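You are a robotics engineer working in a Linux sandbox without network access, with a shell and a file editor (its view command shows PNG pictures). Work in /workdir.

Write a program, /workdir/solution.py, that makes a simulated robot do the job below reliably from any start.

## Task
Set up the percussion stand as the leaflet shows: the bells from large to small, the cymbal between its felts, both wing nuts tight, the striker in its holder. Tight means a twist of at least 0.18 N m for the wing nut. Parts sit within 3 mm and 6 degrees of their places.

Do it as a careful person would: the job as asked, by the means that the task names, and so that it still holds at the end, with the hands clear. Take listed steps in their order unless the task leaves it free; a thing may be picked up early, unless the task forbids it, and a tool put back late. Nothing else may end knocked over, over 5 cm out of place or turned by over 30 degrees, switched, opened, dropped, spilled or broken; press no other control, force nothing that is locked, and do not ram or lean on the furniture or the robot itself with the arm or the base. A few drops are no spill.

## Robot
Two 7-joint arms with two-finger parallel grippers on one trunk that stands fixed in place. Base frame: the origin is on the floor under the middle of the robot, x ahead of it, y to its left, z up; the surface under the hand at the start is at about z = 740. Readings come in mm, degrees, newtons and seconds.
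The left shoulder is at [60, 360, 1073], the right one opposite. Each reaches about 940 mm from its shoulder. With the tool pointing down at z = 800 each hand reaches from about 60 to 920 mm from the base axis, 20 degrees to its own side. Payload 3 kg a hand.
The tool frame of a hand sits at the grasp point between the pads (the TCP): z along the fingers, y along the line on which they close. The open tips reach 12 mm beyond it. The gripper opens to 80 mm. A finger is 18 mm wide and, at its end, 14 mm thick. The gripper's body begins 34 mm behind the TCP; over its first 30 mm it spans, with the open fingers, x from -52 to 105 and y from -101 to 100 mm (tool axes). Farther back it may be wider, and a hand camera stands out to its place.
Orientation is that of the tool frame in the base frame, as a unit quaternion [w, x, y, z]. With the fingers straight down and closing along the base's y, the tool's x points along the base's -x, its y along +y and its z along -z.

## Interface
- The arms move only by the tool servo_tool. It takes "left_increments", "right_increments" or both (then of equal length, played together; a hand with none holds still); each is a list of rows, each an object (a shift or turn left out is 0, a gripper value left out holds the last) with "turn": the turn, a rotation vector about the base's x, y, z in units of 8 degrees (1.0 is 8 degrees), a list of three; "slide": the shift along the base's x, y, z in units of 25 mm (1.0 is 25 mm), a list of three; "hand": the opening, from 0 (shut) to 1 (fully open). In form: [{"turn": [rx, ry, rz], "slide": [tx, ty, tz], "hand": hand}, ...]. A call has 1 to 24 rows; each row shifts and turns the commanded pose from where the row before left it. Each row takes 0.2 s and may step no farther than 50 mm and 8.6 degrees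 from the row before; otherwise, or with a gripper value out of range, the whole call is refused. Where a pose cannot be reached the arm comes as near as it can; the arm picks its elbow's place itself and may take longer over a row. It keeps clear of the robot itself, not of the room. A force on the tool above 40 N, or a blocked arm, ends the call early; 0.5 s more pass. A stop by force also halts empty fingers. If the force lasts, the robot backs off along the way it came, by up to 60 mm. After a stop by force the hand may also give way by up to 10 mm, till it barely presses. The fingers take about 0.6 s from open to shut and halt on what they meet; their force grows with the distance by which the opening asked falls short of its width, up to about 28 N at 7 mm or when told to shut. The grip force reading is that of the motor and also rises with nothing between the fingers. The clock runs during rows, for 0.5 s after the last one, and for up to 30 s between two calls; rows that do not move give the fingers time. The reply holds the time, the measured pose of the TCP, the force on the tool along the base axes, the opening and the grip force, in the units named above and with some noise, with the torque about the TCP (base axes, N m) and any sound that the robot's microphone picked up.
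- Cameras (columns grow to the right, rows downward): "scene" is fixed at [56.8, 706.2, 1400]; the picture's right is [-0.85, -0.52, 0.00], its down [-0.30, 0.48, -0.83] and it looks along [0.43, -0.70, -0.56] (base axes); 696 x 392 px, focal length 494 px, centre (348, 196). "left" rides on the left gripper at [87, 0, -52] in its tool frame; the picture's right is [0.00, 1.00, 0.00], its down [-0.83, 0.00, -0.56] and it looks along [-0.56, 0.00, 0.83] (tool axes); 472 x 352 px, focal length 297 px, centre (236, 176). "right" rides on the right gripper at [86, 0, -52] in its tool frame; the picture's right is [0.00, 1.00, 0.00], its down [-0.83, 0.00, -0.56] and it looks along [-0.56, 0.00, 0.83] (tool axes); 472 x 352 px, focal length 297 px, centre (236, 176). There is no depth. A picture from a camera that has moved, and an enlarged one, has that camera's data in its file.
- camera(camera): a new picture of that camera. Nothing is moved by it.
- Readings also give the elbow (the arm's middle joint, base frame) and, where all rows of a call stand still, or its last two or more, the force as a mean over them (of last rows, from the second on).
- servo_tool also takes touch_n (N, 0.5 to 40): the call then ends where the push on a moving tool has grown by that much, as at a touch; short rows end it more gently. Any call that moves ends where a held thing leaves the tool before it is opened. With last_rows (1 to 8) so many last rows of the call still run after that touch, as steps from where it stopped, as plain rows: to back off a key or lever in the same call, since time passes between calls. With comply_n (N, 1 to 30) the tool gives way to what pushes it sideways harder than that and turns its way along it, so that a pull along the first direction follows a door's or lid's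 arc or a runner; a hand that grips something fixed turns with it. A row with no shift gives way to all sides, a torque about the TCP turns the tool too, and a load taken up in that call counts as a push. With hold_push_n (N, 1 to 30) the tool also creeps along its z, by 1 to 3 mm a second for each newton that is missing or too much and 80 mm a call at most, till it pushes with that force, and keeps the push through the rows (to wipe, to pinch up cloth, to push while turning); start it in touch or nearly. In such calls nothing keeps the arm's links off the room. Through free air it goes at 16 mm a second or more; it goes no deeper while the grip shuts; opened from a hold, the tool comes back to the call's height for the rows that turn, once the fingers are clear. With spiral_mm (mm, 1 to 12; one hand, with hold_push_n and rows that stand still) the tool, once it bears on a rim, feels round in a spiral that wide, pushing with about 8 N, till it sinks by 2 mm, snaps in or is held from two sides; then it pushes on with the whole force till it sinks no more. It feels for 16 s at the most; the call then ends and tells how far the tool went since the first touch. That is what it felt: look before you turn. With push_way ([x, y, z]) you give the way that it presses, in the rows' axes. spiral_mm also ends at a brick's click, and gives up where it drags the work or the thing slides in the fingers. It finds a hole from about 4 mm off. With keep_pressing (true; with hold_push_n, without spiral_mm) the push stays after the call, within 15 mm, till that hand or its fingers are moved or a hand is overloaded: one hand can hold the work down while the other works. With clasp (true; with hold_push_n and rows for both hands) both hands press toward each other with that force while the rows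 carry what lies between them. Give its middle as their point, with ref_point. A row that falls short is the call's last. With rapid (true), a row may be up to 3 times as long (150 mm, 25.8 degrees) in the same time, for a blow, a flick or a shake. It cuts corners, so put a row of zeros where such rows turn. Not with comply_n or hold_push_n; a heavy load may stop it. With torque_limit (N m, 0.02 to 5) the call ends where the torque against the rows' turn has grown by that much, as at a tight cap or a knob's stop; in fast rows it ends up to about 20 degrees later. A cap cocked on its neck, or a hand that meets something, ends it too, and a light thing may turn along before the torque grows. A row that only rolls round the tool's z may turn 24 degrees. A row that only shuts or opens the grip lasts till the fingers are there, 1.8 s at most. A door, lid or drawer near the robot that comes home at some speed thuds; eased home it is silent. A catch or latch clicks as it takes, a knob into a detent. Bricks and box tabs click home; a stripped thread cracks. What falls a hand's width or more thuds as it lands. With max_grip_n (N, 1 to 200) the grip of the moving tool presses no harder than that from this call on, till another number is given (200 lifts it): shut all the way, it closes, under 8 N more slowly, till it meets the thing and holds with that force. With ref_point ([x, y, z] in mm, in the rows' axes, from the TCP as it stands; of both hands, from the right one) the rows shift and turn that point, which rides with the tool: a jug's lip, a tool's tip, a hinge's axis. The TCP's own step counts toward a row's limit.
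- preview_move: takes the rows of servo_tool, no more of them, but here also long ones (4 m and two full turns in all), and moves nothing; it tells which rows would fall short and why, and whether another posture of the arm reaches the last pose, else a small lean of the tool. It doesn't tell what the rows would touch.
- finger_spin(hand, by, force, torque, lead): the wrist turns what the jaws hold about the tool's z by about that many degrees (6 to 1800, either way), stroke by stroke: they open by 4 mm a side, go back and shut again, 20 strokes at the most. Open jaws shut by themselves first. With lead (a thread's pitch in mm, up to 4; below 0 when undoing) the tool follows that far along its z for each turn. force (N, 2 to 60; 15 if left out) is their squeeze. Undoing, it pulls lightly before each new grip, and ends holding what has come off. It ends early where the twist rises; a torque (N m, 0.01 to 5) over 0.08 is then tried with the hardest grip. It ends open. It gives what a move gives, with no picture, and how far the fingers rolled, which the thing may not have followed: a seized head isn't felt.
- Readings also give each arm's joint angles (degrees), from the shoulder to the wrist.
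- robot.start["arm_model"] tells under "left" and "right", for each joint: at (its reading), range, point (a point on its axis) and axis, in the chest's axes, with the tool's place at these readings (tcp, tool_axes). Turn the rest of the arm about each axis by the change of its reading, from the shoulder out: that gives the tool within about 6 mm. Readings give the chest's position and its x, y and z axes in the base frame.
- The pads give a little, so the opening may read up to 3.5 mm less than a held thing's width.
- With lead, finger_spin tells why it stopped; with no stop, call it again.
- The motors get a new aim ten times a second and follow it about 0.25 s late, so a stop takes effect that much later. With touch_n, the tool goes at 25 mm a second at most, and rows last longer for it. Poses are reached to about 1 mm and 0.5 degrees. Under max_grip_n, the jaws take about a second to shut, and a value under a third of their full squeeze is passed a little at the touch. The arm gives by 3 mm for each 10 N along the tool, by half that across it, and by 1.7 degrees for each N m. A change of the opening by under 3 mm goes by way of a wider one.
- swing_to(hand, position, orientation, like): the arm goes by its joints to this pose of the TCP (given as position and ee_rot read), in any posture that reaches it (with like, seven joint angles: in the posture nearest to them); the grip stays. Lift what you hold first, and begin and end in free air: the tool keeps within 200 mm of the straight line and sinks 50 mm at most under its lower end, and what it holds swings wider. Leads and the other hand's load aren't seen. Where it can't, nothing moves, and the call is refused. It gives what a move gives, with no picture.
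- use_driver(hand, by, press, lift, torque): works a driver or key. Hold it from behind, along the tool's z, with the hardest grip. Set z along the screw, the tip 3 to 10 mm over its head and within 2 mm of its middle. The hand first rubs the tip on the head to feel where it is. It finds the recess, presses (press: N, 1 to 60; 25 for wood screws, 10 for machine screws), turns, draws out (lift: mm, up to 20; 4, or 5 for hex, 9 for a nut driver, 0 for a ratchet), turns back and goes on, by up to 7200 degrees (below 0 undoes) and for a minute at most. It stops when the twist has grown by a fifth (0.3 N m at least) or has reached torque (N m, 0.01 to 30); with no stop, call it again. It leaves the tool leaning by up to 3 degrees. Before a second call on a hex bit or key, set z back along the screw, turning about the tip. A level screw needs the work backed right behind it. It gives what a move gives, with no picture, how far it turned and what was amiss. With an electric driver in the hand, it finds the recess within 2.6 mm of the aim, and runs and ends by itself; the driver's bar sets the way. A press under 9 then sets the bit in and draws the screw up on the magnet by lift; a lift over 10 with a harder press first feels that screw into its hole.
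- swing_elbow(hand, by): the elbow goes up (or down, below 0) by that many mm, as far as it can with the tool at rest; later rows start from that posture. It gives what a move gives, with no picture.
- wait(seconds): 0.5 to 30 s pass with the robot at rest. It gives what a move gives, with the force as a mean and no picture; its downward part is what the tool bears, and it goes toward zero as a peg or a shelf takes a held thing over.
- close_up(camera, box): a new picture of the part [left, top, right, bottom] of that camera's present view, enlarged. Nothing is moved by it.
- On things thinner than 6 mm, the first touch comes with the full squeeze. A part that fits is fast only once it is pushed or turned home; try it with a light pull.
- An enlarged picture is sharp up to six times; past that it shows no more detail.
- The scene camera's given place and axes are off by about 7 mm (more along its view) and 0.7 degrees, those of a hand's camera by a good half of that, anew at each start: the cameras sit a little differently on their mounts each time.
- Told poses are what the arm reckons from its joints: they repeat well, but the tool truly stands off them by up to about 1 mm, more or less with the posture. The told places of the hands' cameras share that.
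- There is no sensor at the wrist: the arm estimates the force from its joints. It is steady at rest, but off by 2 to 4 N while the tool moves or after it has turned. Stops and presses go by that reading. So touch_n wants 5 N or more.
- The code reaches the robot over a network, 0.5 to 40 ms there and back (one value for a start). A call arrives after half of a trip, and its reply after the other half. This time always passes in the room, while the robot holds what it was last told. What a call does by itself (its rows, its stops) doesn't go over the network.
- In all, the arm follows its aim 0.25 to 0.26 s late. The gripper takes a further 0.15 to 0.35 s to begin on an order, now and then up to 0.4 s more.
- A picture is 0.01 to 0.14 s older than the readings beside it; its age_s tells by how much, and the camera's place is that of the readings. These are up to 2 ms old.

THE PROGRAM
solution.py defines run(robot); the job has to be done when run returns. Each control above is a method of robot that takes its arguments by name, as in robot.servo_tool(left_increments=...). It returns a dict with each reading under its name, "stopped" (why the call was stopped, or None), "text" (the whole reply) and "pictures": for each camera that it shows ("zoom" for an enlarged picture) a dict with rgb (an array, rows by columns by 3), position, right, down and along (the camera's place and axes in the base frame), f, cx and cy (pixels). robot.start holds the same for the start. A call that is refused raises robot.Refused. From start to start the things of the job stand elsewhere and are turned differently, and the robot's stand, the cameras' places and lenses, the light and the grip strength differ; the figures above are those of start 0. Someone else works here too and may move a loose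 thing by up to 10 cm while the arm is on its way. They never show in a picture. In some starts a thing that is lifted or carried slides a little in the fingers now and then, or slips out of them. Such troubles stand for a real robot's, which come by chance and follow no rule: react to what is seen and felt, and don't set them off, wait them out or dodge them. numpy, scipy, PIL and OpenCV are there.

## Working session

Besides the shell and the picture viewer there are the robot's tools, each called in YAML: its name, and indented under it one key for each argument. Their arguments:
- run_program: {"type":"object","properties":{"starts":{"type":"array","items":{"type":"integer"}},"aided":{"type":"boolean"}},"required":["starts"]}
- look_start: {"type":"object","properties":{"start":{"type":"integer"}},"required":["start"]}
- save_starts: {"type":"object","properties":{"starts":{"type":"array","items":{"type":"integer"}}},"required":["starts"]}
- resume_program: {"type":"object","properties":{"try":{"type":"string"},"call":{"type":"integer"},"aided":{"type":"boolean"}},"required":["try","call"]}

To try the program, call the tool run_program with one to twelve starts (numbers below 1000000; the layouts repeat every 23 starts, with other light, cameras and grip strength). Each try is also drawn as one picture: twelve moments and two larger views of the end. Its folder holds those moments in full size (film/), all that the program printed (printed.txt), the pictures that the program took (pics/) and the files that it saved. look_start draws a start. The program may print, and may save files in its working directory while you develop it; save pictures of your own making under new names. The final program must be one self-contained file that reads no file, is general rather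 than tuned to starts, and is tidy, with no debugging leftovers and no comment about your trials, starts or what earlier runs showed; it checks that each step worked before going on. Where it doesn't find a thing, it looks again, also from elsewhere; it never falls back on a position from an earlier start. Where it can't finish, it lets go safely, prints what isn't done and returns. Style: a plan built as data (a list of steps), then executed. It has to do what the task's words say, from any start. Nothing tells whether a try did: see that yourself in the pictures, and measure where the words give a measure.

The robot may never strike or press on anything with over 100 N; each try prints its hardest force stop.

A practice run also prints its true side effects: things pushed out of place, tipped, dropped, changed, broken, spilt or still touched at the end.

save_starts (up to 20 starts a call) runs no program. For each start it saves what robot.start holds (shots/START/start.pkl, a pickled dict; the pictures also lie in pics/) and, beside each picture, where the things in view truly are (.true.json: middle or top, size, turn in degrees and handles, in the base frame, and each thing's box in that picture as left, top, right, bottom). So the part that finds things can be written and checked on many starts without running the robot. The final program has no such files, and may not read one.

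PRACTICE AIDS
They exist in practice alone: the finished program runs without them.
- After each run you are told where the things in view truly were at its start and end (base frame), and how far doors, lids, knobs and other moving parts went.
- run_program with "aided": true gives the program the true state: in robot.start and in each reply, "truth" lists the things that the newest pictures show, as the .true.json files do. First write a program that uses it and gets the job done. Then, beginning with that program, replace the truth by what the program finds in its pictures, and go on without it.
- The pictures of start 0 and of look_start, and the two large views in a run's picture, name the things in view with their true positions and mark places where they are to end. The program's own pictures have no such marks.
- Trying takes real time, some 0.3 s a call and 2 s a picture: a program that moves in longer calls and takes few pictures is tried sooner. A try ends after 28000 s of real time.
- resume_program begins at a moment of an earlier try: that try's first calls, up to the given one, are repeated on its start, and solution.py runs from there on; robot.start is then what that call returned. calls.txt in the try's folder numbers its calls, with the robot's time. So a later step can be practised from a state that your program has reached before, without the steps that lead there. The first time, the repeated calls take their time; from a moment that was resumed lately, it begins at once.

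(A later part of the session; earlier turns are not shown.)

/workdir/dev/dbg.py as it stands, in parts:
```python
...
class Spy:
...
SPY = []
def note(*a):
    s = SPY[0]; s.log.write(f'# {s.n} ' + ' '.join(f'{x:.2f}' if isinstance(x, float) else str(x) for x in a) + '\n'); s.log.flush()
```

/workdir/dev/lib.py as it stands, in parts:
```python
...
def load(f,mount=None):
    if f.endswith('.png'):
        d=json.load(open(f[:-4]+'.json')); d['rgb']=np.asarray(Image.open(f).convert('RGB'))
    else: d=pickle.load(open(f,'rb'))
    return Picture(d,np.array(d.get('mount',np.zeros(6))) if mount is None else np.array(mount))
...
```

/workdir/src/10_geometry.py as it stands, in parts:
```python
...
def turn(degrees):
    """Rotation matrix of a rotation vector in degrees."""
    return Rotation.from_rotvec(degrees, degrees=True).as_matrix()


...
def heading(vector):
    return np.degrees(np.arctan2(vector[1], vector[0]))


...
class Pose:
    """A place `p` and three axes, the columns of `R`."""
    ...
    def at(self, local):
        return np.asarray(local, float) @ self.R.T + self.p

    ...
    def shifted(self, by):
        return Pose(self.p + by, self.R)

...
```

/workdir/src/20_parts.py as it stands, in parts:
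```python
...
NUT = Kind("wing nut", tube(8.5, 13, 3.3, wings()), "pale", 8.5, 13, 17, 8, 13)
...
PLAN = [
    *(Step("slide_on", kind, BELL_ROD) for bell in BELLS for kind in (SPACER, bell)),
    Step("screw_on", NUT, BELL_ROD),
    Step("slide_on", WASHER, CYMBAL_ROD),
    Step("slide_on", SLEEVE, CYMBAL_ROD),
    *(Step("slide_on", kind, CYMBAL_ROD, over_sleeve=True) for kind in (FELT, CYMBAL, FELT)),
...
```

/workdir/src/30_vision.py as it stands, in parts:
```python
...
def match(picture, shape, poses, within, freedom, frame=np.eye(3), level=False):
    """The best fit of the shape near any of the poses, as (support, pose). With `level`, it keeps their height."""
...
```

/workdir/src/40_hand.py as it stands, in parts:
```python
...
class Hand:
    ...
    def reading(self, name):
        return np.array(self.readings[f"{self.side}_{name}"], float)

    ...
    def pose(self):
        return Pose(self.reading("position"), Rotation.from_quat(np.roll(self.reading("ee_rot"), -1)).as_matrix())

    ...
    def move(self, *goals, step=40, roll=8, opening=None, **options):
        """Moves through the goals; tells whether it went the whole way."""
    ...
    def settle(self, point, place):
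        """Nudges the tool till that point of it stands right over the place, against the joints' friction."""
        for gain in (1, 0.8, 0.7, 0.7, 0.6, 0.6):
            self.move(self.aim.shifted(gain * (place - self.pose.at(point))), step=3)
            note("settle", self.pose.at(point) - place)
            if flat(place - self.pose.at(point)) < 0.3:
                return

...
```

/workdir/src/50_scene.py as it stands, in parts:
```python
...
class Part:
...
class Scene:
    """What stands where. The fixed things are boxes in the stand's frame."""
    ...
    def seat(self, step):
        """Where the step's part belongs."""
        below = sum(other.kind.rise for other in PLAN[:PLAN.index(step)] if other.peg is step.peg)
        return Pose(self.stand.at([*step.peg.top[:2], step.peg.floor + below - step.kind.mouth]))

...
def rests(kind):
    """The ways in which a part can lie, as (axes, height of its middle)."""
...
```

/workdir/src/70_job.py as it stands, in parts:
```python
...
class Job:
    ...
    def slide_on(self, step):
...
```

```bash
cd /workdir && cat src/50_scene.py src/60_plan.py
```

```text
# ---------------------------------------------------------------- room to move


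def box_skin(low, high, pace):
    """Points on the faces of a box."""
    grid = np.stack(np.meshgrid(*(np.linspace(a, b, int((b - a) / pace) + 2) for a, b in zip(low, high))), -1)
    return grid[((grid == low) | (grid == high)).any(-1)]


FINGER = np.vstack([box_skin((-9, 0, -10), (9, 14, 12), 4), box_skin((-10, 9, -18), (10, 23, -6), 5),
                    box_skin((-10, 14, -34), (10, 26, -18), 5)])
HAND_BODY = np.vstack([
    box_skin((-19, -100, -60), (19, 100, -34), 6), box_skin((-26, -101, -105), (26, 100, -60), 9),
    box_skin((-52, -18, -80), (-28, 18, -40), 6), box_skin((-44, -44, -200), (44, 44, -105), 12),
    box_skin((-30, -100, -145), (30, 100, -105), 14),
    Pose((91, 0, -64), turn(Y * -34)).at(box_skin((-15, -15, -14), (15, 15, 14), 6)),
    Pose((55, 0, -82), turn(Y * -22)).at(box_skin((-30, -7, -6), (30, 7, 6), 6))])


def hand_points(opening):
    finger = FINGER + Y * opening / 2
    return np.vstack([finger, finger * [1, -1, 1], HAND_BODY])


def beyond(excess):
    """Signed distance to a body, from how far the points lie beyond each of its bounds."""
    return np.linalg.norm(np.maximum(excess, 0), axis=-1) + np.minimum(excess.max(-1), 0)


def from_box(points, low, high):
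    return beyond(np.maximum(low - points, points - high))


def from_drum(points, radius, low, high):
    return beyond(np.stack([flat(points) - radius, np.maximum(low - points[..., 2], points[..., 2] - high)], -1))


@dataclass(eq=False)
class Part:
    kind: Kind
    pose: Pose

    def distance(self, points):
        local, top = self.pose.local(points), self.kind.height / 2
        if self.kind is CYMBAL:
            return np.minimum(from_drum(local, 20, -top, top), from_drum(local, 75, -top, -4))
        body = from_drum(local, self.kind.radius, -top, top)
        return np.minimum(body, from_box(local, (-19.5, -2, -2), (19.5, 2, 15.5))) if self.kind is NUT else body

    def skin(self):
        a = np.linspace(0, 2 * np.pi, int(self.kind.radius) + 4)
        levels = np.linspace(-0.5, 0.5, int(self.kind.height / 12) + 2) * self.kind.height
        return self.pose.at(np.vstack([self.kind.radius * np.c_[np.cos(a), np.sin(a), 0 * a] + Z * z for z in levels]))


class Scene:
    """What stands where. The fixed things are boxes in the stand's frame."""

    TABLE = (-250, -2000, -100), (450, 700, -8)
    BOARD = (-225, -330, -20), (305, 290, 0)
    PLATE = (-45, -130, -10), (45, 130, 15)
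    BIN = (-210, 315, -10), (28, 520, 62)
    SHIRTS = (-170, 340, -10), (300, 520, 75)
    CLOTH = (-10, -600, -10), (290, -375, 85)
    LEAFLET = (0, -290, 0), (200, 130, 305)
    LEAFLET_AT = Pose((104, 0, 0), turn(Y * 30))

    def __init__(self, stand):
        self.stand = stand
        self.loose = []
        self.mounted = {}
        self.striker_rest = None

    def ground(self, place):
        """The height of what a loose thing would rest on there."""
        local = self.stand.local(place)[:2]
        tops = [high[2] for low, high in (self.BOARD, self.PLATE) if ((local > low[:2]) & (local < high[:2])).all()]
        return self.stand.p[2] + max(tops, default=self.TABLE[1][2])

    def above_ground(self, points):
        local = self.stand.local(points)
        return min(from_box(local, *box).min() for box in (self.TABLE, self.BOARD, self.PLATE))

    def from_fixtures(self, points):
        local = self.stand.local(points)
        gaps = [from_box(local, *box) for box in (self.BIN, self.SHIRTS, self.CLOTH)]
        gaps.append(from_box(self.LEAFLET_AT.local(local), *self.LEAFLET))
        gaps += [from_drum(local - top, radius, -200, 0) for top, radius in
                 ((BELL_ROD.top, 3), (CYMBAL_ROD.top, 3), (STRIKER_HOLDER.top, 9), (POST_AT - Z * 21.4, 8))]
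        return min(gap.min() for gap in gaps)

    def clearance(self, points, apart_from=None):
        """The least distance from the points to anything but the ground, up to 40 mm."""
        gaps = [40, self.from_fixtures(points)]
        if self.striker_rest is not None:
            gaps += [from_drum(points - self.striker_rest, *size).min() for size in ((15, 0, 4), (8, 0, 33))]
        low, high = points.min(0), points.max(0)
        for part in (*self.loose, *self.mounted.values()):
            if part is not apart_from and from_box(part.pose.p, low, high) < part.kind.shape.reach + 40:
                gaps.append(part.distance(points).min())
        return min(gaps)

    def seat(self, step):
        """Where the step's part belongs."""
        below = sum(other.kind.rise for other in PLAN[:PLAN.index(step)] if other.peg is step.peg)
        return Pose(self.stand.at([*step.peg.top[:2], step.peg.floor + below - step.kind.mouth]))

    def guide(self, step):
        """The end that the step's part has to meet: its shape and its pose."""
        if step.over_sleeve:
            sleeve = next(other for other in PLAN if other.kind is SLEEVE)
            return SLEEVE_END, self.seat(sleeve).shifted(Z * SLEEVE.height / 2)
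        return step.peg.end, Pose(self.stand.at(step.peg.top))

    def wanted(self, kind):
        """How many parts of that kind are still to be mounted."""
        return sum(step.kind is kind and step not in self.mounted for step in PLAN)

    def of_kind(self, kind):
        return [part for part in self.loose if part.kind is kind]


def rests(kind):
    """The ways in which a part can lie, as (axes, height of its middle)."""
    if kind is NUT:
        return [(turn(Z * yaw), kind.height / 2) for yaw in range(0, 180, 8)]
    if kind is STRIKER:
        return [(np.eye(3), kind.height / 2 + 4)] + [(turn(Z * yaw) @ turn(Y * 88), 5) for yaw in range(0, 360, 3)]
    ways = [(np.eye(3), kind.height / 2 + (4 if kind is WASHER else 0))]
    if kind in (SPACER, SLEEVE, FELT):
        ways += [(turn(Z * yaw) @ turn(Y * 90), kind.radius) for yaw in range(0, 180, 8)]
    if kind in BELLS:
        ways.append((turn(Y * 180), kind.height / 2))
    return ways

# ---------------------------------------------------------------- choosing grips


@dataclass
class Grip:
    cost: float
    hand: Hand
    part: Part
    tool: Pose
    opening: float

    @property
    def held(self):
        """The part as it will sit in the tool frame."""
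        return Part(self.part.kind, self.tool.inverse() @ self.part.pose)


def awkwardness(hand, tool, clearance):
    """A cost for a tool pose: low with the fingers down, the arm at ease and room all round."""
    span, _ = hand.stretch(tool)
    yaw = wrap(heading(tool.R[:, 1]) - 90 - heading(tool.p - hand.shoulder) / 2)
    return 60 / min(clearance, 20) + angle(tool.axis, -Z) / 2.5 + abs(yaw) / 15 + max(0, span - 670, 290 - span) / 6


def grips(scene, hands, part):
    """The ways in which a hand can take hold of the part as it lies, best first."""
    kind, pose = part.kind, part.pose
    if abs(pose.axis[2]) > 0.7:
        lean = turn_onto(Z, pose.axis * np.sign(pose.axis[2]))
        yaws = heading(pose.R[:, 0]) + np.array([0, 180]) if kind is NUT else range(-180, 180, 5)
        tools = [Pose(pose.p + lean @ Z * kind.grip_z, lean @ tool_axes(yaw, pitch)) for yaw in yaws for pitch in (0, -15, 20)]
    else:
        tools = []
        for yaw, pitch in itertools.product((0, 180), range(-90, 46, 5)):
            axes = tool_axes(heading(pose.axis) + yaw, pitch)
            tools.append(Pose(pose.at(Z * kind.grip_z * (kind is STRIKER)) - 3 * axes[:, 2], axes))
    found = []
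    for tool in tools:
        able = [hand for hand in hands if hand.reaches(tool) and hand.reaches(tool.shifted(Z * 130))]
        for play in (16, 8) if able else ():
            points = tool.at(hand_points(kind.grip_width + play))
            lift = next((up for up in range(7) if scene.above_ground(points + Z * up) > 1.2), None)
            if lift is not None and scene.above_ground(tool.at(HAND_BODY) + Z * lift) > 4:
                clearance = scene.clearance(points + Z * lift, apart_from=part)
                if clearance > 1.5:
                    found += [Grip(awkwardness(hand, tool, clearance) + 32 / play + lift / 3, hand, part,
                                   tool.shifted(Z * lift), kind.grip_width + play) for hand in able]
    return sorted(found, key=lambda grip: grip.cost)


def righted(held):
    """The held part with the end that is nearer to the wrist counted as its top, if it has no top of its own."""
    if held.kind.reversible and held.pose.axis[2] > 0:
        return Part(held.kind, Pose(held.pose.p, held.pose.R @ turn(X * 180)))
    return held


def holding_upright(held, place, yaw):
    """The tool pose that has the held part upright with its middle at that place."""
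    axes = tool_axes(yaw, np.degrees(np.arctan2(held.pose.axis[0], -held.pose.axis[2])))
    axes = turn_onto(axes @ held.pose.axis, Z) @ axes
    return Pose(place - axes @ held.pose.p, axes)


def docking(scene, hand, held, step):
    """How the hand best brings the held part onto its peg: (cost, yaw, height at which it lets go), or None."""
    kind, seat = held.kind, scene.seat(step)
    entry = scene.stand.at(step.peg.top)[2] - kind.mouth
    heights = np.linspace(entry, seat.p[2], int((entry - seat.p[2]) / 4) + 2)
    points = hand_points(kind.grip_width + 10)
    options = []
    for yaw in range(-180, 180, 15):
        tool = holding_upright(held, seat.p, yaw)
        if not all(hand.reaches(tool.shifted(Z * (entry + up - seat.p[2]))) for up in (-25, 60)):
            continue
        lowest, gaps = entry, []
        for z in heights:
            placed = tool.at(points) + Z * (z - seat.p[2])
            gaps.append(scene.clearance(placed))
            if min(gaps[-1], scene.above_ground(placed)) < 1:
                lowest += 3
                break
            lowest = z
        if lowest <= max(entry - 20, seat.p[2] + 1):
            room = scene.clearance(tool.at(HAND_BODY[flat(HAND_BODY) > 30]) + Z * (lowest - seat.p[2]))
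            options.append((awkwardness(hand, tool.shifted(Z * (entry - seat.p[2])), room) + (lowest - seat.p[2]) / 20, yaw, lowest))
    return min(options, default=None)


def direct_grips(scene, hands, part, step):
    """The grips that take the part to its place in one go, best first."""
    dockings, found = {}, []
    for grip in grips(scene, hands, part):
        held = righted(grip.held)
        slant = angle(held.pose.axis, -Z)
        key = grip.hand.side, round(slant * np.sign(held.pose.axis[0]))
        if key not in dockings:
            dockings[key] = docking(scene, grip.hand, held, step) if slant < (5 if part.kind is NUT else 75) else None
        if dockings[key]:
            grip.cost += dockings[key][0]
            found.append(grip)
    return sorted(found, key=lambda grip: grip.cost)
```

```bash
cd /workdir && cat src/70_job.py dev/dbg.py dev/e3.py dev/lib.py dev/mk.sh dev/t2.py
```

```text
# ---------------------------------------------------------------- the job

CALIBRATION_VIEWS = [  # yaw, pitch, and where in the picture the mark is to be
    (0, 15, (0, -0.1)), (-20, 30, (-0.5, -0.35)), (-60, 5, (0.5, -0.35)), (-75, 0, (-0.3, 0)), (-35, -12, (0, 0.2)),
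    (0, -12, (0, -0.4)), (15, 28, (0.5, 0.1)), (45, 0, (-0.5, 0.1)), (35, 15, (0.3, -0.4)), (0, 0, (0, 0))]
SEEN = 0.42  # the support from which a shape counts as seen
UPRIGHT = (0.05, 0.05, 0.05)


class Job:
    def __init__(self, robot):
        readings = dict(robot.start)
        self.robot = robot
        self.hands = [Hand(robot, side, readings) for side in ("left", "right")]
        self.active = None
        self.held = None
        self.scene = None
        self.sightings = {}

    # ---- getting about

    @property
    def ceiling(self):
        """The height above which nothing of the kit stands."""
        return TABLE_Z + 168 + (22 if self.scene and len(self.scene.mounted) > 9 else 0)

    def use(self, hand):
        """Makes room for that hand by parking the other."""
        if self.active is not hand:
            self.park(next(other for other in self.hands if other is not hand))
            self.active = hand

    def park(self, hand):
        self.travel(hand, Pose(hand.shoulder + [350, 190 * hand.sign, 30], tool_axes(25 * hand.sign)))

    def bulk(self, hand):
        """The points of the hand and of what it holds, in the tool frame."""
        return np.vstack([hand_points(hand.opening), *([self.held.skin()] if self.held else [])])

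    def route(self, hand, goal):
        """Up, across and down to the goal, over everything that stands on the board."""
        bulk = self.bulk(hand)
        hang = max(-(bulk @ pose.R[2]).min() for pose in [hand.aim, *hand.path(hand.aim, [goal], 100, 15)])
        ends = [Pose([*pose.p[:2], max(pose.p[2], self.ceiling + hang)], pose.R) for pose in (hand.aim, goal)]
        return [*ends, goal]

    def travel(self, hand, goal, opening=None):
        if not hand.move(*self.route(hand, goal), step=30 if self.held else 45, opening=opening):
            raise Trouble("a move was stopped")
        if np.linalg.norm(hand.pose.p - goal.p) > 5:
            hand.aim = hand.pose
            raise Trouble("the arm fell short")

    def can_travel(self, hand, goal):
        poses = hand.path(hand.aim, self.route(hand, goal), 90, 25)
        return all(map(hand.reaches, poses[-2:])) and hand.can_follow(poses)

    def viewpoint(self, hand, target, distance, axes, slant=(0, 0)):
        """A pose in free air that shows the target from at least that distance, or None."""
        for away in range(distance, distance + 200, 10):
            tool = hand.facing(target, away, axes, slant)
            points = tool.at(hand_points(FULL_OPENING))
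            if points[:, 2].min() > self.ceiling and (not self.scene or self.scene.from_fixtures(points) > 25):
                return tool if hand.reaches(tool) else None
        return None

    def overlook(self, hand, target, yaw=0, distance=420):
        """Takes the camera high over the target; tells whether the hand gets there."""
        for pitch in (26, 18, 10, 2, -6):
            tool = self.viewpoint(hand, target, distance, tool_axes(yaw, pitch), (0, -0.1))
            if tool:
                self.use(hand)
                self.travel(hand, tool, FULL_OPENING)
                hand.rest()
                return True
        return False

    # ---- finding things

    def spots(self, hand, z):
        """Places in the hand's view where something small may be, the most striking first."""
        width, height = hand.lens.size
        found = []
        for u, v in itertools.product((0, 0.45), (0, 0.3)):
            found += busy_spots(hand.enlarged([u * width, v * height, (u + 0.55) * width, (v + 0.55) * height]), z)
        places = []
        for _, place in sorted(found, key=lambda spot: -spot[0]):
            if all(flat(place - other) > 12 for other in places) and not hand.hides(place):
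                places.append(place)
        return places

    def find_stand(self):
        hand, z = self.hands[0], TABLE_Z + 38
        for x, y in ((620, 180), (520, 330), (520, 0), (720, 330), (450, -150)):
            if not self.overlook(hand, np.array([x, y, z])):
                continue
            whole = hand.picture()
            swept = [sweep(whole, HOLDER, Pose(place), 15) for place in self.spots(hand, z)]
            for _, guess in sorted(swept, key=lambda entry: -entry[0])[:8]:
                seen, holder = match(hand.look_at(HOLDER, guess, 15), HOLDER, [guess], 12, (9, 9, 20, 0.5, 0.5, 0.1))
                stands = [Pose(holder.p - axes @ HOLDER_AT, axes) for axes in turn(np.outer(np.arange(0, 360, 0.5), Z))]
                rods = [support(whole, POST_SHAPE, Pose(stand.at(POST_AT)))
                        + support(whole, BELL_ROD_SHAPE, Pose(stand.at(BELL_ROD.top))) for stand in stands if seen > 0.55]
                note("stand", seen, holder.p, max(rods, default=0))
                if max(rods, default=0) > 0.6:
                    self.scene = Scene(stands[np.argmax(rods)])
                    return
        raise Trouble("the stand is not to be seen")

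    def calibrate(self, hand, shape, place):
        """Finds how the camera sits on the hand from views of one mark; gives the mark's place."""
        self.use(hand)
        pictures = []
        for yaw, pitch, (right, down) in CALIBRATION_VIEWS:
            axes = tool_axes(yaw * hand.sign + heading(place - hand.shoulder) + 10 * hand.sign, pitch)
            tool = self.viewpoint(hand, place, 140, axes, (right * hand.sign, down))
            if tool:
                self.travel(hand, tool)
                hand.rest()
                pictures.append(hand.look_at(shape, Pose(place), 16))
        for within in (22, 4, 2):
            fits = [(picture, *match(picture, shape, [Pose(place)], within, (20, 20, 20, *UPRIGHT))) for picture in pictures]
            good = [(picture, pose) for picture, seen, pose in fits if seen > SEEN]
            if len(good) < 5:
                raise Trouble("too few views of the stand")
            hand.mount, place, gaps = fit_mount(*zip(*good))
            note("mount", hand.side, hand.mount, place, gaps, np.array([fit[1] for fit in fits]))
            for picture in pictures:
                picture.remount(hand.mount)
        if np.median(gaps) > 0.8:
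            raise Trouble("the views of the stand disagree")
        return place

    def prepare(self):
        left, right = self.hands
        self.find_stand()
        holder = self.calibrate(left, HOLDER, self.scene.stand.at(HOLDER_AT))
        post = self.calibrate(right, POST_SHAPE, holder + self.scene.stand.R @ (POST_AT - HOLDER_AT))
        axes = turn(Z * (heading(holder - post) - 90))
        self.scene.stand = Pose((holder + post - axes @ (HOLDER_AT + POST_AT)) / 2, axes)
        left.bias, right.bias = holder - self.scene.stand.at(HOLDER_AT), post - self.scene.stand.at(POST_AT)
        note("stand at", self.scene.stand.p, heading(axes[:, 0]), left.bias)

    def identify(self, hand, whole, place):
        """The part that lies at a spot, as (support, part), or None."""
        near = hand.close_up(place, 42)
        fits = []
        for kind in dict.fromkeys(step.kind for step in PLAN if step not in self.scene.mounted):
            picture = near if kind.shape.reach < 40 else whole
            ground = self.scene.ground(place) + hand.bias[2]
            poses = [onto_level(picture, Pose(place, axes), ground + height) for axes, height in rests(kind)]
            seen, pose = match(picture, kind.shape, poses, 8 + kind.shape.reach, (9, 9, 2, 1, 1, 9), level=True)
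            if seen > SEEN and colour_fits(picture, kind, pose):
                fits.append((seen, Part(kind, pose)))
        note("spot", place.round(), [(part.kind.name, round(seen, 2)) for seen, part in fits])
        return max(fits, key=lambda fit: fit[0], default=None)

    def survey(self):
        """Looks over the table, from one side after another, till all the parts still wanted are found."""
        scene = self.scene
        views = [((-70, 130), 0), ((-70, -180), 0), ((-40, -20), 35), ((-40, 60), -35), ((20, 220), 20), ((-80, -400), -20)]
        if self.active is self.hands[1]:
            views[:2] = views[1::-1]
        found = []
        for (x, y), yaw in views:
            target = scene.stand.at([x, y, 0])
            nearest = sorted(self.hands, key=lambda hand: -hand.sign * y)
            hand = next((hand for hand in nearest if self.overlook(hand, target, yaw)), None)
            if hand is None:
                continue
            whole = hand.picture()
            for place in self.spots(hand, scene.stand.p[2] + 10):
                sight = np.linspace(place, place + (whole.eye - place) * 0.4, 40)
                if scene.above_ground(place[None]) > 30 or scene.from_fixtures(sight) < 3 or flat(place - target) > 330:
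                    continue
                if any(part.distance(sight).min() < 2 for part in [*scene.mounted.values(), *(part for _, part in found)]):
                    continue
                fit = self.identify(hand, whole, place)
                found += [fit] if fit else []
            scene.loose = []
            for _, part in sorted(found, key=lambda fit: -fit[0]):
                apart = all(other.distance(part.pose.p) > 2 for other in (*scene.loose, *scene.mounted.values()))
                if apart and len(scene.of_kind(part.kind)) < scene.wanted(part.kind):
                    scene.loose.append(part)
            if len(scene.loose) + len(scene.mounted) == len(PLAN):
                break
        note("survey", [(part.kind.name, part.pose.p.round().tolist(), round(angle(part.pose.axis, Z))) for part in scene.loose])
        for striker in scene.of_kind(STRIKER):
            if striker.pose.axis[2] > 0.9:
                scene.striker_rest = striker.pose.at(-Z * (STRIKER.height / 2 + 4))

    def recheck(self, hand, part, within):
        """Measures the loose part again from where the hand is; gives how far it is from where it was thought to be."""
        shape = part.kind.shape
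        picture = hand.look_at(shape, part.pose, within)
        yaws = (0, -8, 8) if part.kind is NUT or abs(part.pose.axis[2]) < 0.7 else (0,)
        level = min((axes for axes, _ in rests(part.kind)), key=lambda axes: np.linalg.norm(axes - part.pose.R))
        tilt = 3 if part.kind is STRIKER else 0.1
        seen, pose = match(picture, shape, [Pose(part.pose.p, turn(Z * yaw) @ level) for yaw in yaws], within, (9, 9, 5, tilt, tilt, 9), level=True)
        note("recheck", part.kind.name, seen, pose.p, pose.p - part.pose.p, pose.axis)
        if seen < SEEN or not colour_fits(picture, part.kind, pose):
            raise Trouble(f"the {part.kind.name} is no longer where it was")
        before, part.pose = part.pose, pose
        return pose.p - before.p

    # ---- taking and holding

    def choose_grip(self, step, parts):
        """The best grip on any of the parts that takes it straight to its place, or None."""
        options = [grip for part in parts for grip in direct_grips(self.scene, self.hands, part, step)]
        for grip in sorted(options, key=lambda grip: grip.cost + 3 * (grip.hand is not self.active))[:40]:
            self.use(grip.hand)
            if self.can_travel(grip.hand, grip.tool):
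                return grip
        return None

    def look_down_on(self, grip):
        hand, part = grip.hand, grip.part
        yaw = hand.yaw(grip.tool)
        for axes in (tool_axes(yaw), tool_axes(yaw, 20), tool_axes(heading(part.pose.p - hand.shoulder), -15)):
            tool = self.viewpoint(hand, part.pose.p, 150, axes, (0, -0.2))
            if tool:
                self.travel(hand, tool, grip.opening)
                return self.recheck(hand, part, 14)
        raise Trouble(f"there is no view of the {part.kind.name}")

    def take(self, grip):
        hand, part, tool = grip.hand, grip.part, grip.tool
        note("take", part.kind.name, hand.side, tool.p, hand.yaw(tool), angle(tool.axis, -Z), grip.opening, grip.cost)
        self.travel(hand, tool.shifted(Z * 45), grip.opening)
        if (hand.pose @ hand.camera).p[2] > part.pose.p[2] + 30:
            tool = tool.shifted(self.recheck(hand, part, 6))
        if not hand.move(tool, step=5, touch_n=8) and hand.pose.p[2] > tool.p[2] + 1.5:
            raise Trouble(f"the hand met something beside the {part.kind.name}")
        hand.set_opening(0)
        self.held = Part(part.kind, hand.pose.inverse() @ part.pose)
        if not self.holds(hand):
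            self.held = None
            hand.set_opening(grip.opening)
            raise Trouble(f"the fingers missed the {part.kind.name}")
        way_out = part.pose.axis if part.pose.axis[2] > 0.9 else Z
        if not hand.move(hand.aim.shifted(way_out * 40), step=10):
            raise Trouble(f"the {part.kind.name} did not come along")
        self.measure_held(hand)

    def holds(self, hand):
        return self.held is not None and -4 < hand.opening - self.held.kind.grip_width < 2

    def measure_held(self, hand):
        """Measures how the part sits between the fingers."""
        kind, tool = self.held.kind, hand.pose
        if not self.holds(hand):
            raise Trouble(f"the {kind.name} has left the fingers")
        guess = tool @ self.held.pose
        picture = hand.look_at(kind.shape, guess, 7)
        pace = min(8, 150 / kind.shape.reach)
        poses = [tool @ Pose(0 * X, turn(Y * pace * count)) @ self.held.pose for count in range(-4, 5)]
        freedom = (6, 3, 6, 1, 8, 4 if kind is NUT or abs(self.held.pose.axis[0]) > 0.3 else 0.1)
        seen, pose = match(picture, kind.shape, poses, 9, freedom, frame=tool.R)
        if kind.shape.reach > 20 and kind is not NUT:
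            mouth = hand.close_up(pose.at(Z * kind.mouth), 22 if kind is CYMBAL else 8)
            pose = refine([picture, mouth], kind.shape, pose, freedom, frame=tool.R, windows=(0.8, 0.4, 0.3))
        note("held", kind.name, seen, (tool.inverse() @ pose).p, (tool.inverse() @ pose).p - self.held.pose.p, np.degrees((tool.inverse() @ pose).axis[:2]), hand.opening)
        if seen < 0.3:
            raise Trouble(f"the {kind.name} sits askew in the fingers")
        self.held = righted(Part(kind, tool.inverse() @ pose))

    def fetch(self, step):
        """Takes up a part for the step; gives the hand that holds it."""
        if not self.scene.of_kind(step.kind):
            raise Trouble(f"no {step.kind.name} is to be seen")
        grip = self.choose_grip(step, self.scene.of_kind(step.kind))
        if grip is None:
            raise Trouble("no grip")
        self.look_down_on(grip)
        grip = self.choose_grip(step, [grip.part])
        self.take(grip)
        return grip.hand

    # ---- mounting

    def sight_guide(self, hand, step):
        """Measures, as this hand sees it, the end that the part has to meet."""
        shape, pose = self.scene.guide(step)
        pose = pose.shifted(hand.bias)
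        picture = hand.look_at(shape, pose, 6)
        steep = unit(picture.eye - pose.p)[2] > 0.4
        seen, found = match(picture, shape, [pose], 4, (1, 1, 0.1 if steep else 0.7, *UPRIGHT), level=steep)
        note("guide", step, seen, found.p, found.p - pose.p)
        if seen < 0.3:
            raise Trouble(f"the {step.peg.name} is not where it was")
        return found.p

    def line_up(self, hand, step, top=None):
        """Brings the held part's mouth just over its guide; gives the guide's top and the tool's lowest pose."""
        kind = step.kind
        peg_top = self.scene.stand.at(step.peg.top) + hand.bias
        plan = docking(self.scene, hand, self.held, step)
        if plan is None:
            raise Trouble(f"the {kind.name} cannot be brought to its place as it is held")
        _, yaw, _ = plan
        gap = 14 + 1.2 * min(kind.radius, 30)
        self.travel(hand, holding_upright(self.held, peg_top + Z * (gap + kind.height / 2), yaw))
        hand.rest()
        if top is None:
            top = self.sight_guide(hand, step)
        self.measure_held(hand)
        entry = holding_upright(self.held, top + Z * (3 - kind.mouth), yaw)
        if not hand.move(entry.shifted(Z * (hand.aim.p[2] - entry.p[2] - 5)), entry.shifted(Z * 4), step=8):
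            raise Trouble("a move was stopped")
        hand.settle(self.held.pose.at(Z * kind.mouth), top + Z * 2.5)
        lowest = (docking(self.scene, hand, self.held, step) or plan)[2] + hand.bias[2]
        return top, lowest

    def push_down(self, hand, height, force=7):
        """Lowers the held part's middle to that height, or till it meets something; gives the mm that are left."""
        hand.move(hand.aim.shifted(Z * (height - (hand.pose @ self.held.pose).p[2])), step=3, touch_n=force)
        note("push", (hand.pose @ self.held.pose).p, height, hand.reading("ft_force"))
        return (hand.pose @ self.held.pose).p[2] - height

    def let_go(self, hand, play=10):
        hand.set_opening(self.held.kind.grip_width + play)
        self.held = None

    def slide_on(self, step):
        top = None
        if step.kind is CYMBAL:
            top = self.sight_guide(self.active, step)
        hand = self.fetch(step)
        top, lowest = self.line_up(hand, step, top)
        if self.push_down(hand, lowest + 0.5) > 3:
            hand.move(hand.aim, hold_push_n=8, spiral_mm=3, push_way=[0, 0, -1])
            hand.aim = hand.pose
            if self.push_down(hand, lowest + 0.5) > 3:
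                raise Trouble(f"the {step.kind.name} does not go on")
        self.measure_held(hand)
        self.let_go(hand)
        self.inspect(hand, step)

    def inspect(self, hand, step):
        """Checks that the step's part sits in its place."""
        kind, seat = step.kind, self.scene.seat(step).shifted(hand.bias)
        top = max(self.scene.stand.at(step.peg.top)[2], seat.p[2] + kind.height / 2 + kind.radius)
        tool = Pose([*seat.p[:2], top + 35], tool_axes(hand.yaw(hand.aim)))
        hand.move(hand.aim.shifted(Z * (tool.p[2] - hand.aim.p[2])), tool, step=20)
        picture = hand.look_at(kind.shape, seat, 8)
        seen, pose = match(picture, kind.shape, [seat], 4, (1, 1, 3, 2, 2, 0.1))
        note("inspect", step, seen, pose.p, pose.p - seat.p, angle(pose.axis, Z), colour_fits(picture, kind, pose))
        self.scene.mounted[step] = Part(kind, self.scene.seat(step))


# ---- development harness
import pickle, os, time as _time
np.set_printoptions(suppress=True, precision=2, linewidth=200, legacy='1.25')
TAG = ['']
class Spy:
    def __init__(s, robot):
        s.r = robot; s.start = robot.start; s.Refused = robot.Refused; s.n = 0; s.last = dict(robot.start); s.truth = robot.start.get('truth'); s.hands = {}
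        s.log = open('log.txt', 'w')
    def __getattr__(s, name):
        def f(**k):
            s.n += 1
            r = getattr(s.r, name)(**k)
            if r.get('truth'): s.truth = r['truth']
            if 'left_position' in r: s.last = r
            extra = [x for x in r['text'].split('\n') if not x.startswith(('left_', 'right_', 'chest', 'time', 'left joints', 'right joints'))]
            h = 'left' if 'left_increments' in k or k.get('hand') == 'left' else 'right' if 'right_increments' in k or k.get('hand') == 'right' else None
            line = f"{s.n} {name} { {a: (len(b) if 'incr' in a else b) for a, b in k.items()} }"
            if h and 'left_position' in r:
                line += f" t={r['time']} p={r[h+'_position']} o={r[h+'_opening']} g={r[h+'_grip_force']} F={r[h+'_ft_force']} T={r[h+'_wrist_torque']} J={[int(j) for j in r[h+'_joint angles']]}"
            if name not in ('camera', 'close_up'): line += f" {extra}"
            s.log.write(line + '\n'); s.log.flush()
            for p in r.get('pictures', {}).values():
                d = dict(p); h = k['camera']; d['truth'] = s.truth; d['side'] = h; d['tag'] = TAG[0]
                if h != 'scene':
                    d['tcp'] = s.last[h + '_position']; d['quat'] = np.roll(s.last[h + '_ee_rot'], -1); d['open'] = s.last[h + '_opening']
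                    if h in s.hands: d['mount'] = s.hands[h].mount.copy()
                pickle.dump(d, open(f'{s.n:04d}.pkl', 'wb'))
            return r
        return f
SPY = []
def note(*a):
    s = SPY[0]; s.log.write(f'# {s.n} ' + ' '.join(f'{x:.2f}' if isinstance(x, float) else str(x) for x in a) + '\n'); s.log.flush()
def run(robot):
    robot=Spy(robot); SPY.append(robot)
    job=Job(robot); job.prepare(); job.survey()
    for step in PLAN[:10]:
        note('STEP',step,_time.process_time()); job.slide_on(step)
    pickle.dump([(h.mount,h.bias) for h in job.hands]+[job.scene.stand.p,job.scene.stand.R],open('state.pkl','wb'))
import glob, pickle, json, sys, time
from PIL import Image
for _f in sorted(glob.glob('/workdir/src/[0-9]*.py')):
    exec(compile(open(_f).read(),_f,'exec'))
np.set_printoptions(suppress=True,precision=2,linewidth=200,legacy='1.25')
def load(f,mount=None):
    if f.endswith('.png'):
        d=json.load(open(f[:-4]+'.json')); d['rgb']=np.asarray(Image.open(f).convert('RGB'))
    else: d=pickle.load(open(f,'rb'))
    return Picture(d,np.array(d.get('mount',np.zeros(6))) if mount is None else np.array(mount))
def draw(pic,items,label='',gamma=.7,up=1):
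    im=(255*(pic.rgb/255)**gamma).astype(np.uint8)
    im=cv2.resize(im,None,fx=up,fy=up,interpolation=cv2.INTER_CUBIC)
    for k,(shape,pose) in enumerate(items):
        for u,v in (pic.outline(shape,pose)[1]+.5)*up-.5:
            if abs(u)<5000 and abs(v)<5000: cv2.circle(im,(int(u*16),int(v*16)),12,[(0,255,0),(255,0,255),(0,255,255)][k%3],-1,cv2.LINE_AA,4)
    im=np.ascontiguousarray(im[::-1,::-1])
    for i,l in enumerate(label.split('\n')): cv2.putText(im,l,(3,13+14*i),0,.45,(255,255,0),1,cv2.LINE_AA)
    return im
def sheet(ims,out='/workdir/pics/m.png',cols=4,scale=1):
    h=max(i.shape[0] for i in ims); w=max(i.shape[1] for i in ims); cols=min(cols,len(ims))
    W=np.zeros((h*((len(ims)+cols-1)//cols),w*cols,3),np.uint8)
    for i,im in enumerate(ims): W[h*(i//cols):h*(i//cols)+im.shape[0],w*(i%cols):w*(i%cols)+im.shape[1]]=im
    if scale!=1: W=cv2.resize(W,None,fx=scale,fy=scale,interpolation=cv2.INTER_AREA)
    Image.fromarray(W).save(out)
def note(*a): print(*[f'{x:.2f}' if isinstance(x, float) else x for x in a])
#!/bin/bash
cd /workdir; cat src/[0-9]*.py "$@" > solution.py
from lib import *
def pics(run,tag,m=None): return [p for p in (load(f,m) for f in sorted(glob.glob(f'../runs/{run}/0*.pkl'))) if p.data['tag']==tag]
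if __name__=='__main__':
  for run,o in (('007_start0',0*X),('007_start16',np.array([200,100,0]))):
    for tag,sh,c in (('holder',HOLDER,[540,152,778]),('washer',tube(18,4,3.5),[440,-170,754]),('holderR',HOLDER,[540,152,778])):
        P=pics(run,tag); Q=[]
        if not P: continue
        for p in P:
            s,q=sweep(p,sh,Pose(o+c),14); q=refine([p],sh,q,(9,9,9,.5,.5,.1)); Q.append(q)
        sup=[round(support(p,sh,q),2) for p,q in zip(P,Q)]
        m,g=fit_mount(P,sh,Q); print(run,tag,m,g,sup)
        Q=[refine([p],sh,sweep(p,sh,Pose(o+c),14)[1],(9,9,9,.1,.1,.1)) for p in P]
        print(np.array([q.p-o for q in Q]).T)
```

View /workdir/start0/pics/000_scene.png

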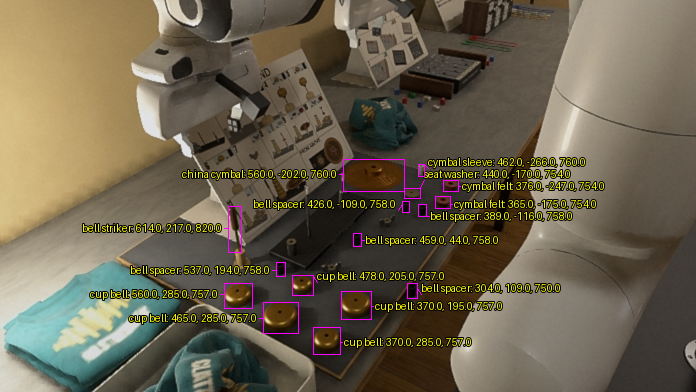

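```bash
cd /workdir && nproc && grep '^#' runs/009_start0/log.txt | grep -v ' spot ' | cut -c1-700 | tail -52; ls runs/009_start0 | tail -8
```

```text
2
# 11 stand 0.85 [539.61 152.72 779.52] 0.87
# 38 mount left [-0.1   0.19 -0.27  0.71  1.89  0.47] [540.12 153.11 778.89] [0.3  0.37 0.21 0.67 0.23 0.54 0.19 0.2  0.21] [0.84 0.85 0.83 0.81 0.86 0.88 0.85 0.85 0.85]
# 38 mount left [-0.1   0.2  -0.27  0.72  1.87  0.46] [540.12 153.12 778.89] [0.27 0.36 0.2  0.66 0.21 0.52 0.19 0.21 0.16] [0.84 0.86 0.83 0.81 0.86 0.88 0.85 0.85 0.86]
# 38 mount left [-0.1   0.2  -0.27  0.72  1.87  0.46] [540.12 153.12 778.89] [0.27 0.36 0.2  0.66 0.21 0.52 0.19 0.21 0.16] [0.84 0.86 0.83 0.81 0.86 0.88 0.85 0.85 0.86]
# 66 mount right [ 0.08 -0.2  -0.02  0.81  4.44  4.47] [538.6  -30.7  827.62] [0.2  0.17 0.13 0.27 0.58 0.3  0.32 0.56 0.21] [0.51 0.66 0.73 0.73 0.61 0.65 0.67 0.67 0.67]
# 66 mount right [ 0.15 -0.33 -0.09  0.29  4.4   4.08] [538.66 -30.74 828.03] [0.11 0.22 0.14 0.2  0.3  0.19 0.23 0.28 0.19] [0.52 0.66 0.74 0.73 0.61 0.65 0.68 0.67 0.69]
# 66 mount right [ 0.17 -0.41 -0.13  0.    4.46  3.85] [538.69 -30.76 828.2 ] [0.37 0.3  0.14 0.18 0.17 0.27 0.14 0.05 0.16] [0.52 0.67 0.74 0.73 0.61 0.65 0.69 0.66 0.7 ]
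# 66 stand at [539.24  40.18 747.85] -0.45 [0.01 0.94 1.04]
# 185 survey [('seat washer', [438.0, -170.0, 753.0], 0), ('felt', [374.0, -247.0, 753.0], 0), ('sleeve', [460.0, -266.0, 760.0], 0), ('53 mm bell', [371.0, 196.0, 758.0], 0), ('felt', [363.0, -175.0, 753.0], 0), ('43 mm bell', [371.0, 286.0, 758.0], 0), ('38 mm bell', [478.0, 206.0, 758.0], 0), ('58 mm bell', [465.0, 286.0, 758.0], 0), ('48 mm bell', [561.0, 286.0, 758.0], 0), ('spacer', [302.0, 110.0, 749.0], 0), ('spacer', [538.0, 195.0, 759.0], 0), ('spacer', [390.0, -116.0, 759.0], 0), ('spacer', [457.0, 44.0, 757.0], 0), ('cymbal', [558.0, -202.0, 759.0], 0), ('spacer', [424.0, -109.0, 757.0], 0), ('wing nut', [456.0, 144.0, 755.0], 0), ('wing nut', [436.0, -40.0, 755.0], 0), ('striker
# 185 STEP spacer on the bell rod 233.67
# 188 recheck spacer 0.82 [459.45  44.81 758.25] [2.17 0.34 1.53] [-0. -0.  1.]
# 189 take spacer left [459.45  44.81 766.25] -20.00 0.01 32 11.96
# 191 recheck spacer 0.81 [459.65  45.15 758.45] [0.21 0.35 0.19] [-0. -0.  1.]
# 195 held spacer 0.71 [1.38 0.2  6.57] [ 0.75  0.08 -1.38] [0.13 0.23] 14.90
# 198 guide spacer on the bell rod 0.64 [540.54  95.91 888.93] [ 0.87 -0.2   0.03]
# 199 held spacer 0.69 [0.73 0.21 6.44] [-0.64  0.01 -0.13] [0.2  0.18] 14.90
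# 201 settle [-0.07  0.88  0.24]
# 202 settle [ 0.83 -0.02  0.24]
# 203 settle [-0.37 -0.92  0.24]
# 204 settle [ 0.23  0.58 -1.06]
# 205 settle [ 0.83 -0.32  0.14]
# 206 settle [0.13 0.68 0.14]
# 207 push [539.85  96.31 854.46] 855.52 [-1.7  1.4  0.4]
# 208 held spacer 0.51 [0.98 0.36 6.86] [0.25 0.14 0.42] [0.11 0.16] 14.90
# 211 inspect spacer on the bell rod 0.54 [540.18  96.34 773.82] [ 0.5   0.22 -0.08] 0.31 True
# 211 STEP 58 mm bell on the bell rod 317.59
# 214 recheck 58 mm bell 0.86 [465.18 286.49 757.23] [-0.27  0.81 -0.49] [ 0. -0.  1.]
# 215 take 58 mm bell left [465.18 286.49 761.73] 70.00 0.00 74 18.66
# 217 recheck 58 mm bell 0.84 [464.85 286.29 758.03] [-0.33 -0.2   0.8 ] [ 0. -0.  1.]
# 222 held 58 mm bell 0.73 [0.37 1.18 3.85] [ 0.55 -0.   -0.32] [0.68 0.22] 57.50
# 225 guide 58 mm bell on the bell rod 0.67 [540.23  96.21 888.91] [0.55 0.09 0.02]
# 227 held 58 mm bell 0.64 [1.72 0.56 4.11] [ 1.35 -0.62  0.26] [0.4 0.1] 57.50
# 229 settle [-0.26 -0.21 -0.2 ]
# 230 settle [-0.16 -0.11 -0.  ]
# 231 push [540.44  96.3  865.31] 858.67 [-0.3  0.5  0.5]
# 233 push [541.96  96.4  858.3 ] 858.67 [-0.2  0.8 -0.7]
# 235 held 58 mm bell 0.50 [2.93 0.29 3.07] [ 1.2  -0.27 -1.04] [ 9.86 -0.62] 57.50
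# 238 inspect 58 mm bell on the bell rod 0.61 [539.88  95.95 777.79] [ 0.2  -0.17  0.4 ] 0.49 True
# 238 STEP spacer on the bell rod 340.08
# 241 recheck spacer 0.06 [454.82  52.62 758.52] [-4.84  7.47  0.08] [-0. -0.  1.]
0241.pkl
calls.txt
film
film.png
log.txt
pics
printed.txt
solution.py
```

```bash
cd /workdir && grep -v '^#' runs/009_start0/log.txt | awk '$1>=199 && $1<=208 || $1>=229 && $1<=236' | cut -c1-520
```

```text
199 close_up {'camera': 'left', 'box': [149, 226, 319, 352]}
200 servo_tool {'left_increments': 3} t=365.9 p=[541.0, 94.8, 912.1] o=14.9 g=28.2 F=[-2.2, -1.6, 0.4] T=[0.21, -0.12, 0.01] J=[0, 15, 29, 126, -11, 40, 21] []
201 servo_tool {'left_increments': 2} t=366.8 p=[541.1, 96.4, 908.1] o=14.9 g=28.1 F=[-0.5, -0.7, -1.2] T=[-0.02, 0.09, -0.1] J=[0, 15, 28, 127, -11, 39, 21] []
202 servo_tool {'left_increments': 1} t=367.5 p=[542.0, 95.5, 908.1] o=14.9 g=27.8 F=[1.0, -1.2, -2.0] T=[0.05, 0.28, -0.04] J=[0, 15, 28, 126, -11, 40, 21] []
203 servo_tool {'left_increments': 1} t=368.2 p=[540.8, 94.6, 908.1] o=14.9 g=28.2 F=[0.4, -1.5, -1.5] T=[0.19, 0.14, -0.03] J=[0, 15, 28, 126, -11, 40, 21] []
204 servo_tool {'left_increments': 1} t=368.9 p=[541.4, 96.1, 906.8] o=14.9 g=27.9 F=[-0.5, -0.8, -0.9] T=[0.12, -0.09, 0.01] J=[0, 15, 28, 127, -11, 39, 21] []
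205 servo_tool {'left_increments': 1} t=369.6 p=[542.0, 95.2, 908.0] o=14.9 g=28.0 F=[-0.7, -1.7, 0.2] T=[0.11, 0.09, -0.11] J=[0, 15, 28, 126, -11, 40, 21] []
206 servo_tool {'left_increments': 1} t=370.3 p=[541.3, 96.2, 908.0] o=14.9 g=28.3 F=[-0.3, -1.8, -0.7] T=[0.12, 0.04, -0.1] J=[0, 15, 28, 127, -11, 39, 21] []
207 servo_tool {'left_increments': 16, 'touch_n': 7} t=375.6 p=[540.5, 95.9, 860.9] o=14.9 g=28.3 F=[-1.7, 1.4, 0.4] T=[-0.02, -0.18, 0.06] J=[0, 21, 27, 127, -17, 34, 25] []
208 close_up {'camera': 'left', 'box': [150, 227, 318, 352]}
229 servo_tool {'left_increments': 2} t=418.2 p=[541.5, 95.0, 888.8] o=57.5 g=27.7 F=[-1.6, 6.3, -2.7] T=[-0.32, 0.35, 0.04] J=[-2, 18, 31, 126, -15, 38, 24] []
230 servo_tool {'left_increments': 1} t=418.9 p=[541.6, 95.1, 889.0] o=57.5 g=27.9 F=[-1.8, 5.8, -3.2] T=[-0.27, 0.35, 0.12] J=[-2, 18, 31, 126, -15, 38, 24] []
231 servo_tool {'left_increments': 9, 'touch_n': 7} t=422.1 p=[542.0, 95.3, 869.4] o=57.5 g=27.9 F=[-0.3, 0.5, 0.5] T=[-0.16, 0.07, -0.03] J=[-1, 21, 29, 126, -17, 36, 25] ["stopped in row 9 (left hand): the force on the tool changed by as much as was asked; the commanded pose now lies on the row's line, as far along as the tool got"]
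232 servo_tool {'left_increments': 1, 'hold_push_n': 8, 'spiral_mm': 3, 'push_way': [0, 0, -1]} t=428.3 p=[543.5, 95.4, 855.0] o=57.5 g=28.0 F=[-0.2, -0.1, 0.8] T=[-0.01, -0.02, 0.04] J=[0, 23, 28, 126, -18, 35, 26] ['the left tool went since the first touch: [1.7, 0.0, -14.3]', 'stopped in row 1 (left hand): it sank and bears again, or is held from two sides; the commanded pose is now the measured one']
233 servo_tool {'left_increments': 3, 'touch_n': 7} t=429.4 p=[543.5, 95.4, 862.4] o=57.5 g=27.9 F=[-0.2, 0.8, -0.7] T=[-0.12, -0.14, -0.23] J=[0, 22, 28, 126, -18, 35, 26] []
234 close_up {'camera': 'left', 'box': [119, 179, 351, 352]}
235 close_up {'camera': 'left', 'box': [195, 280, 273, 338]}
236 servo_tool {'left_increments': 1} t=430.7 p=[543.4, 95.3, 863.4] o=67.5 g=0.1 F=[-0.2, 1.2, -0.7] T=[-0.2, -0.16, -0.23] J=[0, 22, 28, 126, -17, 35, 25] []
```

```bash
cd /workdir && python - <<'E'
import re
p='src/70_job.py'; s=open(p).read()
s=s.replace('''        way_out = part.pose.axis''','''        self.scene.loose.remove(part)
        way_out = part.pose.axis''')
s=s.replace('''        hand.move(hand.aim.shifted(Z * (height - (hand.pose @ self.held.pose).p[2])), step=3, touch_n=force)
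        note("push", (hand.pose @ self.held.pose).p, height, hand.reading("ft_force"))
        return (hand.pose @ self.held.pose).p[2] - height
''','''        left = (hand.pose @ self.held.pose).p[2] - height
        while left > 1:
            whole_way = hand.move(hand.aim.shifted(-Z * left), step=3, touch_n=force)
            before, left = left, (hand.pose @ self.held.pose).p[2] - height
            note("push", (hand.pose @ self.held.pose).p, left, hand.reading("ft_force"))
            if whole_way or before - left < 1 or hand.reading("ft_force")[2] > 5:
                break
        return left
''')
open(p,'w').write(s)
p='src/40_hand.py'; s=open(p).read()
s=s.replace("(1, 0.8, 0.7, 0.7, 0.6, 0.6)","(1, 0.5, 0.5, 0.4, 0.4, 0.4)").replace("at(point)) < 0.3:","at(point)) < 0.45:")
open(p,'w').write(s)
E
grep 'survey' runs/009_start0/log.txt | cut -c640-
cat > dev/quick.py <<'E'

def save_state(job):
    sc=job.scene
    pickle.dump(dict(h=[(h.mount,h.bias,h.aim.p,h.aim.R) for h in job.hands],stand=(sc.stand.p,sc.stand.R),rest=sc.striker_rest,active=job.hands.index(job.active),
        loose=[(p.kind.name,p.pose.p,p.pose.R) for p in sc.loose],mounted=[PLAN.index(s) for s in sc.mounted],
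        held=job.held and (job.held.kind.name,job.held.pose.p,job.held.pose.R)),open(f'state{SPY[0].n}.pk','wb'))
def load_state(robot,b):
    robot=Spy(robot); SPY.append(robot); job=Job(robot); robot.hands={h.side:h for h in job.hands}
    d=pickle.loads(b); K={s.kind.name:s.kind for s in PLAN}
    for h,(m,bi,p,R) in zip(job.hands,d['h']):
        h.mount,h.bias=m,bi
        if p is not None: h.aim=Pose(p,R)
    sc=job.scene=Scene(Pose(*d['stand'])); sc.striker_rest=d['rest']; job.active=None if d['active'] is None else job.hands[d['active']]
    sc.loose=[Part(K[n],Pose(p,R)) for n,p,R in d['loose']]
    for i in d['mounted']: sc.mounted[PLAN[i]]=Part(PLAN[i].kind,sc.seat(PLAN[i]))
    if d['held']: job.held=Part(K[d['held'][0]],Pose(*d['held'][1:]))
    return job
E
cat > dev/st.sh <<'E'
#!/bin/bash
# st.sh STATEFILE EXPERIMENT
cd /workdir; python -c "print('STATE=',open('$1','rb').read())" > /tmp/state.py; dev/mk.sh dev/dbg.py dev/quick.py /tmp/state.py $2
E
chmod +x dev/st.sh; grep -a "wing nut" runs/009_start0/log.txt | grep spot | cut -c1-200; cat runs/009_start0/printed.txt | tail -5
```

```text
755.0], 0), ('wing nut', [436.0, -40.0, 755.0], 0), ('striker', [615.0, 218.0, 820.0], 1)]
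# 80 spot [303. 113. 758.] [('spacer', 0.81), ('wing nut', 0.46)]
# 82 spot [454. 144. 758.] [('wing nut', 0.59)]
# 83 spot [434. -39. 758.] [('wing nut', 0.62)]
# 85 spot [310.  94. 758.] [('spacer', 0.8), ('wing nut', 0.45)]
# 145 spot [310. 102. 758.] [('spacer', 0.76), ('wing nut', 0.44)]
# 152 spot [447. -23. 758.] [('spacer', 0.43), ('wing nut', 0.66)]
# 167 spot [294. 132. 758.] [('spacer', 0.77), ('wing nut', 0.44)]
# 177 spot [444. 172. 758.] [('58 mm bell', 0.57), ('53 mm bell', 0.57), ('48 mm bell', 0.58), ('wing nut', 0.67)]
# 178 spot [427. 114. 758.] [('wing nut', 0.67)]
    return self.recheck(hand, part, 14)
           ~~~~~~~~~~~~^^^^^^^^^^^^^^^^
  File "solution.py", line 1028, in recheck
    raise Trouble(f"the {part.kind.name} is no longer where it was")
<run_path>.Trouble: the spacer is no longer where it was
```

```bash
cd /workdir/dev && python - <<'E'
from lib import *
L=[('seat washer', [438.0, -170.0, 753.0], 0), ('felt', [374.0, -247.0, 753.0], 0), ('sleeve', [460.0, -266.0, 760.0], 0), ('53 mm bell', [371.0, 196.0, 758.0], 0), ('felt', [363.0, -175.0, 753.0], 0), ('43 mm bell', [371.0, 286.0, 758.0], 0), ('38 mm bell', [478.0, 206.0, 758.0], 0), ('58 mm bell', [465.0, 286.0, 758.0], 0), ('48 mm bell', [561.0, 286.0, 758.0], 0), ('spacer', [302.0, 110.0, 749.0], 0), ('spacer', [538.0, 195.0, 759.0], 0), ('spacer', [390.0, -116.0, 759.0], 0), ('spacer', [457.0, 44.0, 757.0], 0), ('cymbal', [558.0, -202.0, 759.0], 0), ('spacer', [424.0, -109.0, 757.0], 0),('striker', [615.0, 218.0, 820.0], 1)]
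loose=[(n,np.array(p),np.eye(3)) for n,p,_ in L]
ml=np.array([-0.1,0.2,-0.27,0.72,1.87,0.46]); mr=np.array([0.17,-0.41,-0.13,0,4.46,3.85])
ims=[]
for f,c in (('0082',[456,144,755.5]),('0083',[436,-40,755.5])):
    p=load(f'../runs/009_start0/{f}.pkl',ml)
    s,q=match(p,NUT.shape,[Pose(c,a) for a,_ in rests(NUT)],10,(9,9,1,.1,.1,9),level=True); print(s,q.p,heading(q.R[:,0]))
    loose.append(('wing nut',q.p,q.R))
pickle.dump(dict(h=[(ml,np.array([.01,.94,1.04]),None,None),(mr,-np.array([.01,.94,1.04]),None,None)],stand=(np.array([539.24,40.18,747.85]),turn(Z*-.45)),rest=np.array([614,217,748.]),active=None,loose=loose,mounted=[],held=None),open('s0.pk','wb'))
E
cat > e4.py <<'E'
def run(robot):
    job=load_state(robot,STATE)
    for step in PLAN[:10]:
        note('STEP',step,_time.process_time()); job.slide_on(step); save_state(job)
E
cd .. && dev/st.sh dev/s0.pk dev/e4.py
```

```text
0.5879611498129196 [449.54 138.94 755.3 ] 49.67586751372165
0.6238638780545773 [428.57 -43.11 755.42] 59.76235945174956
```

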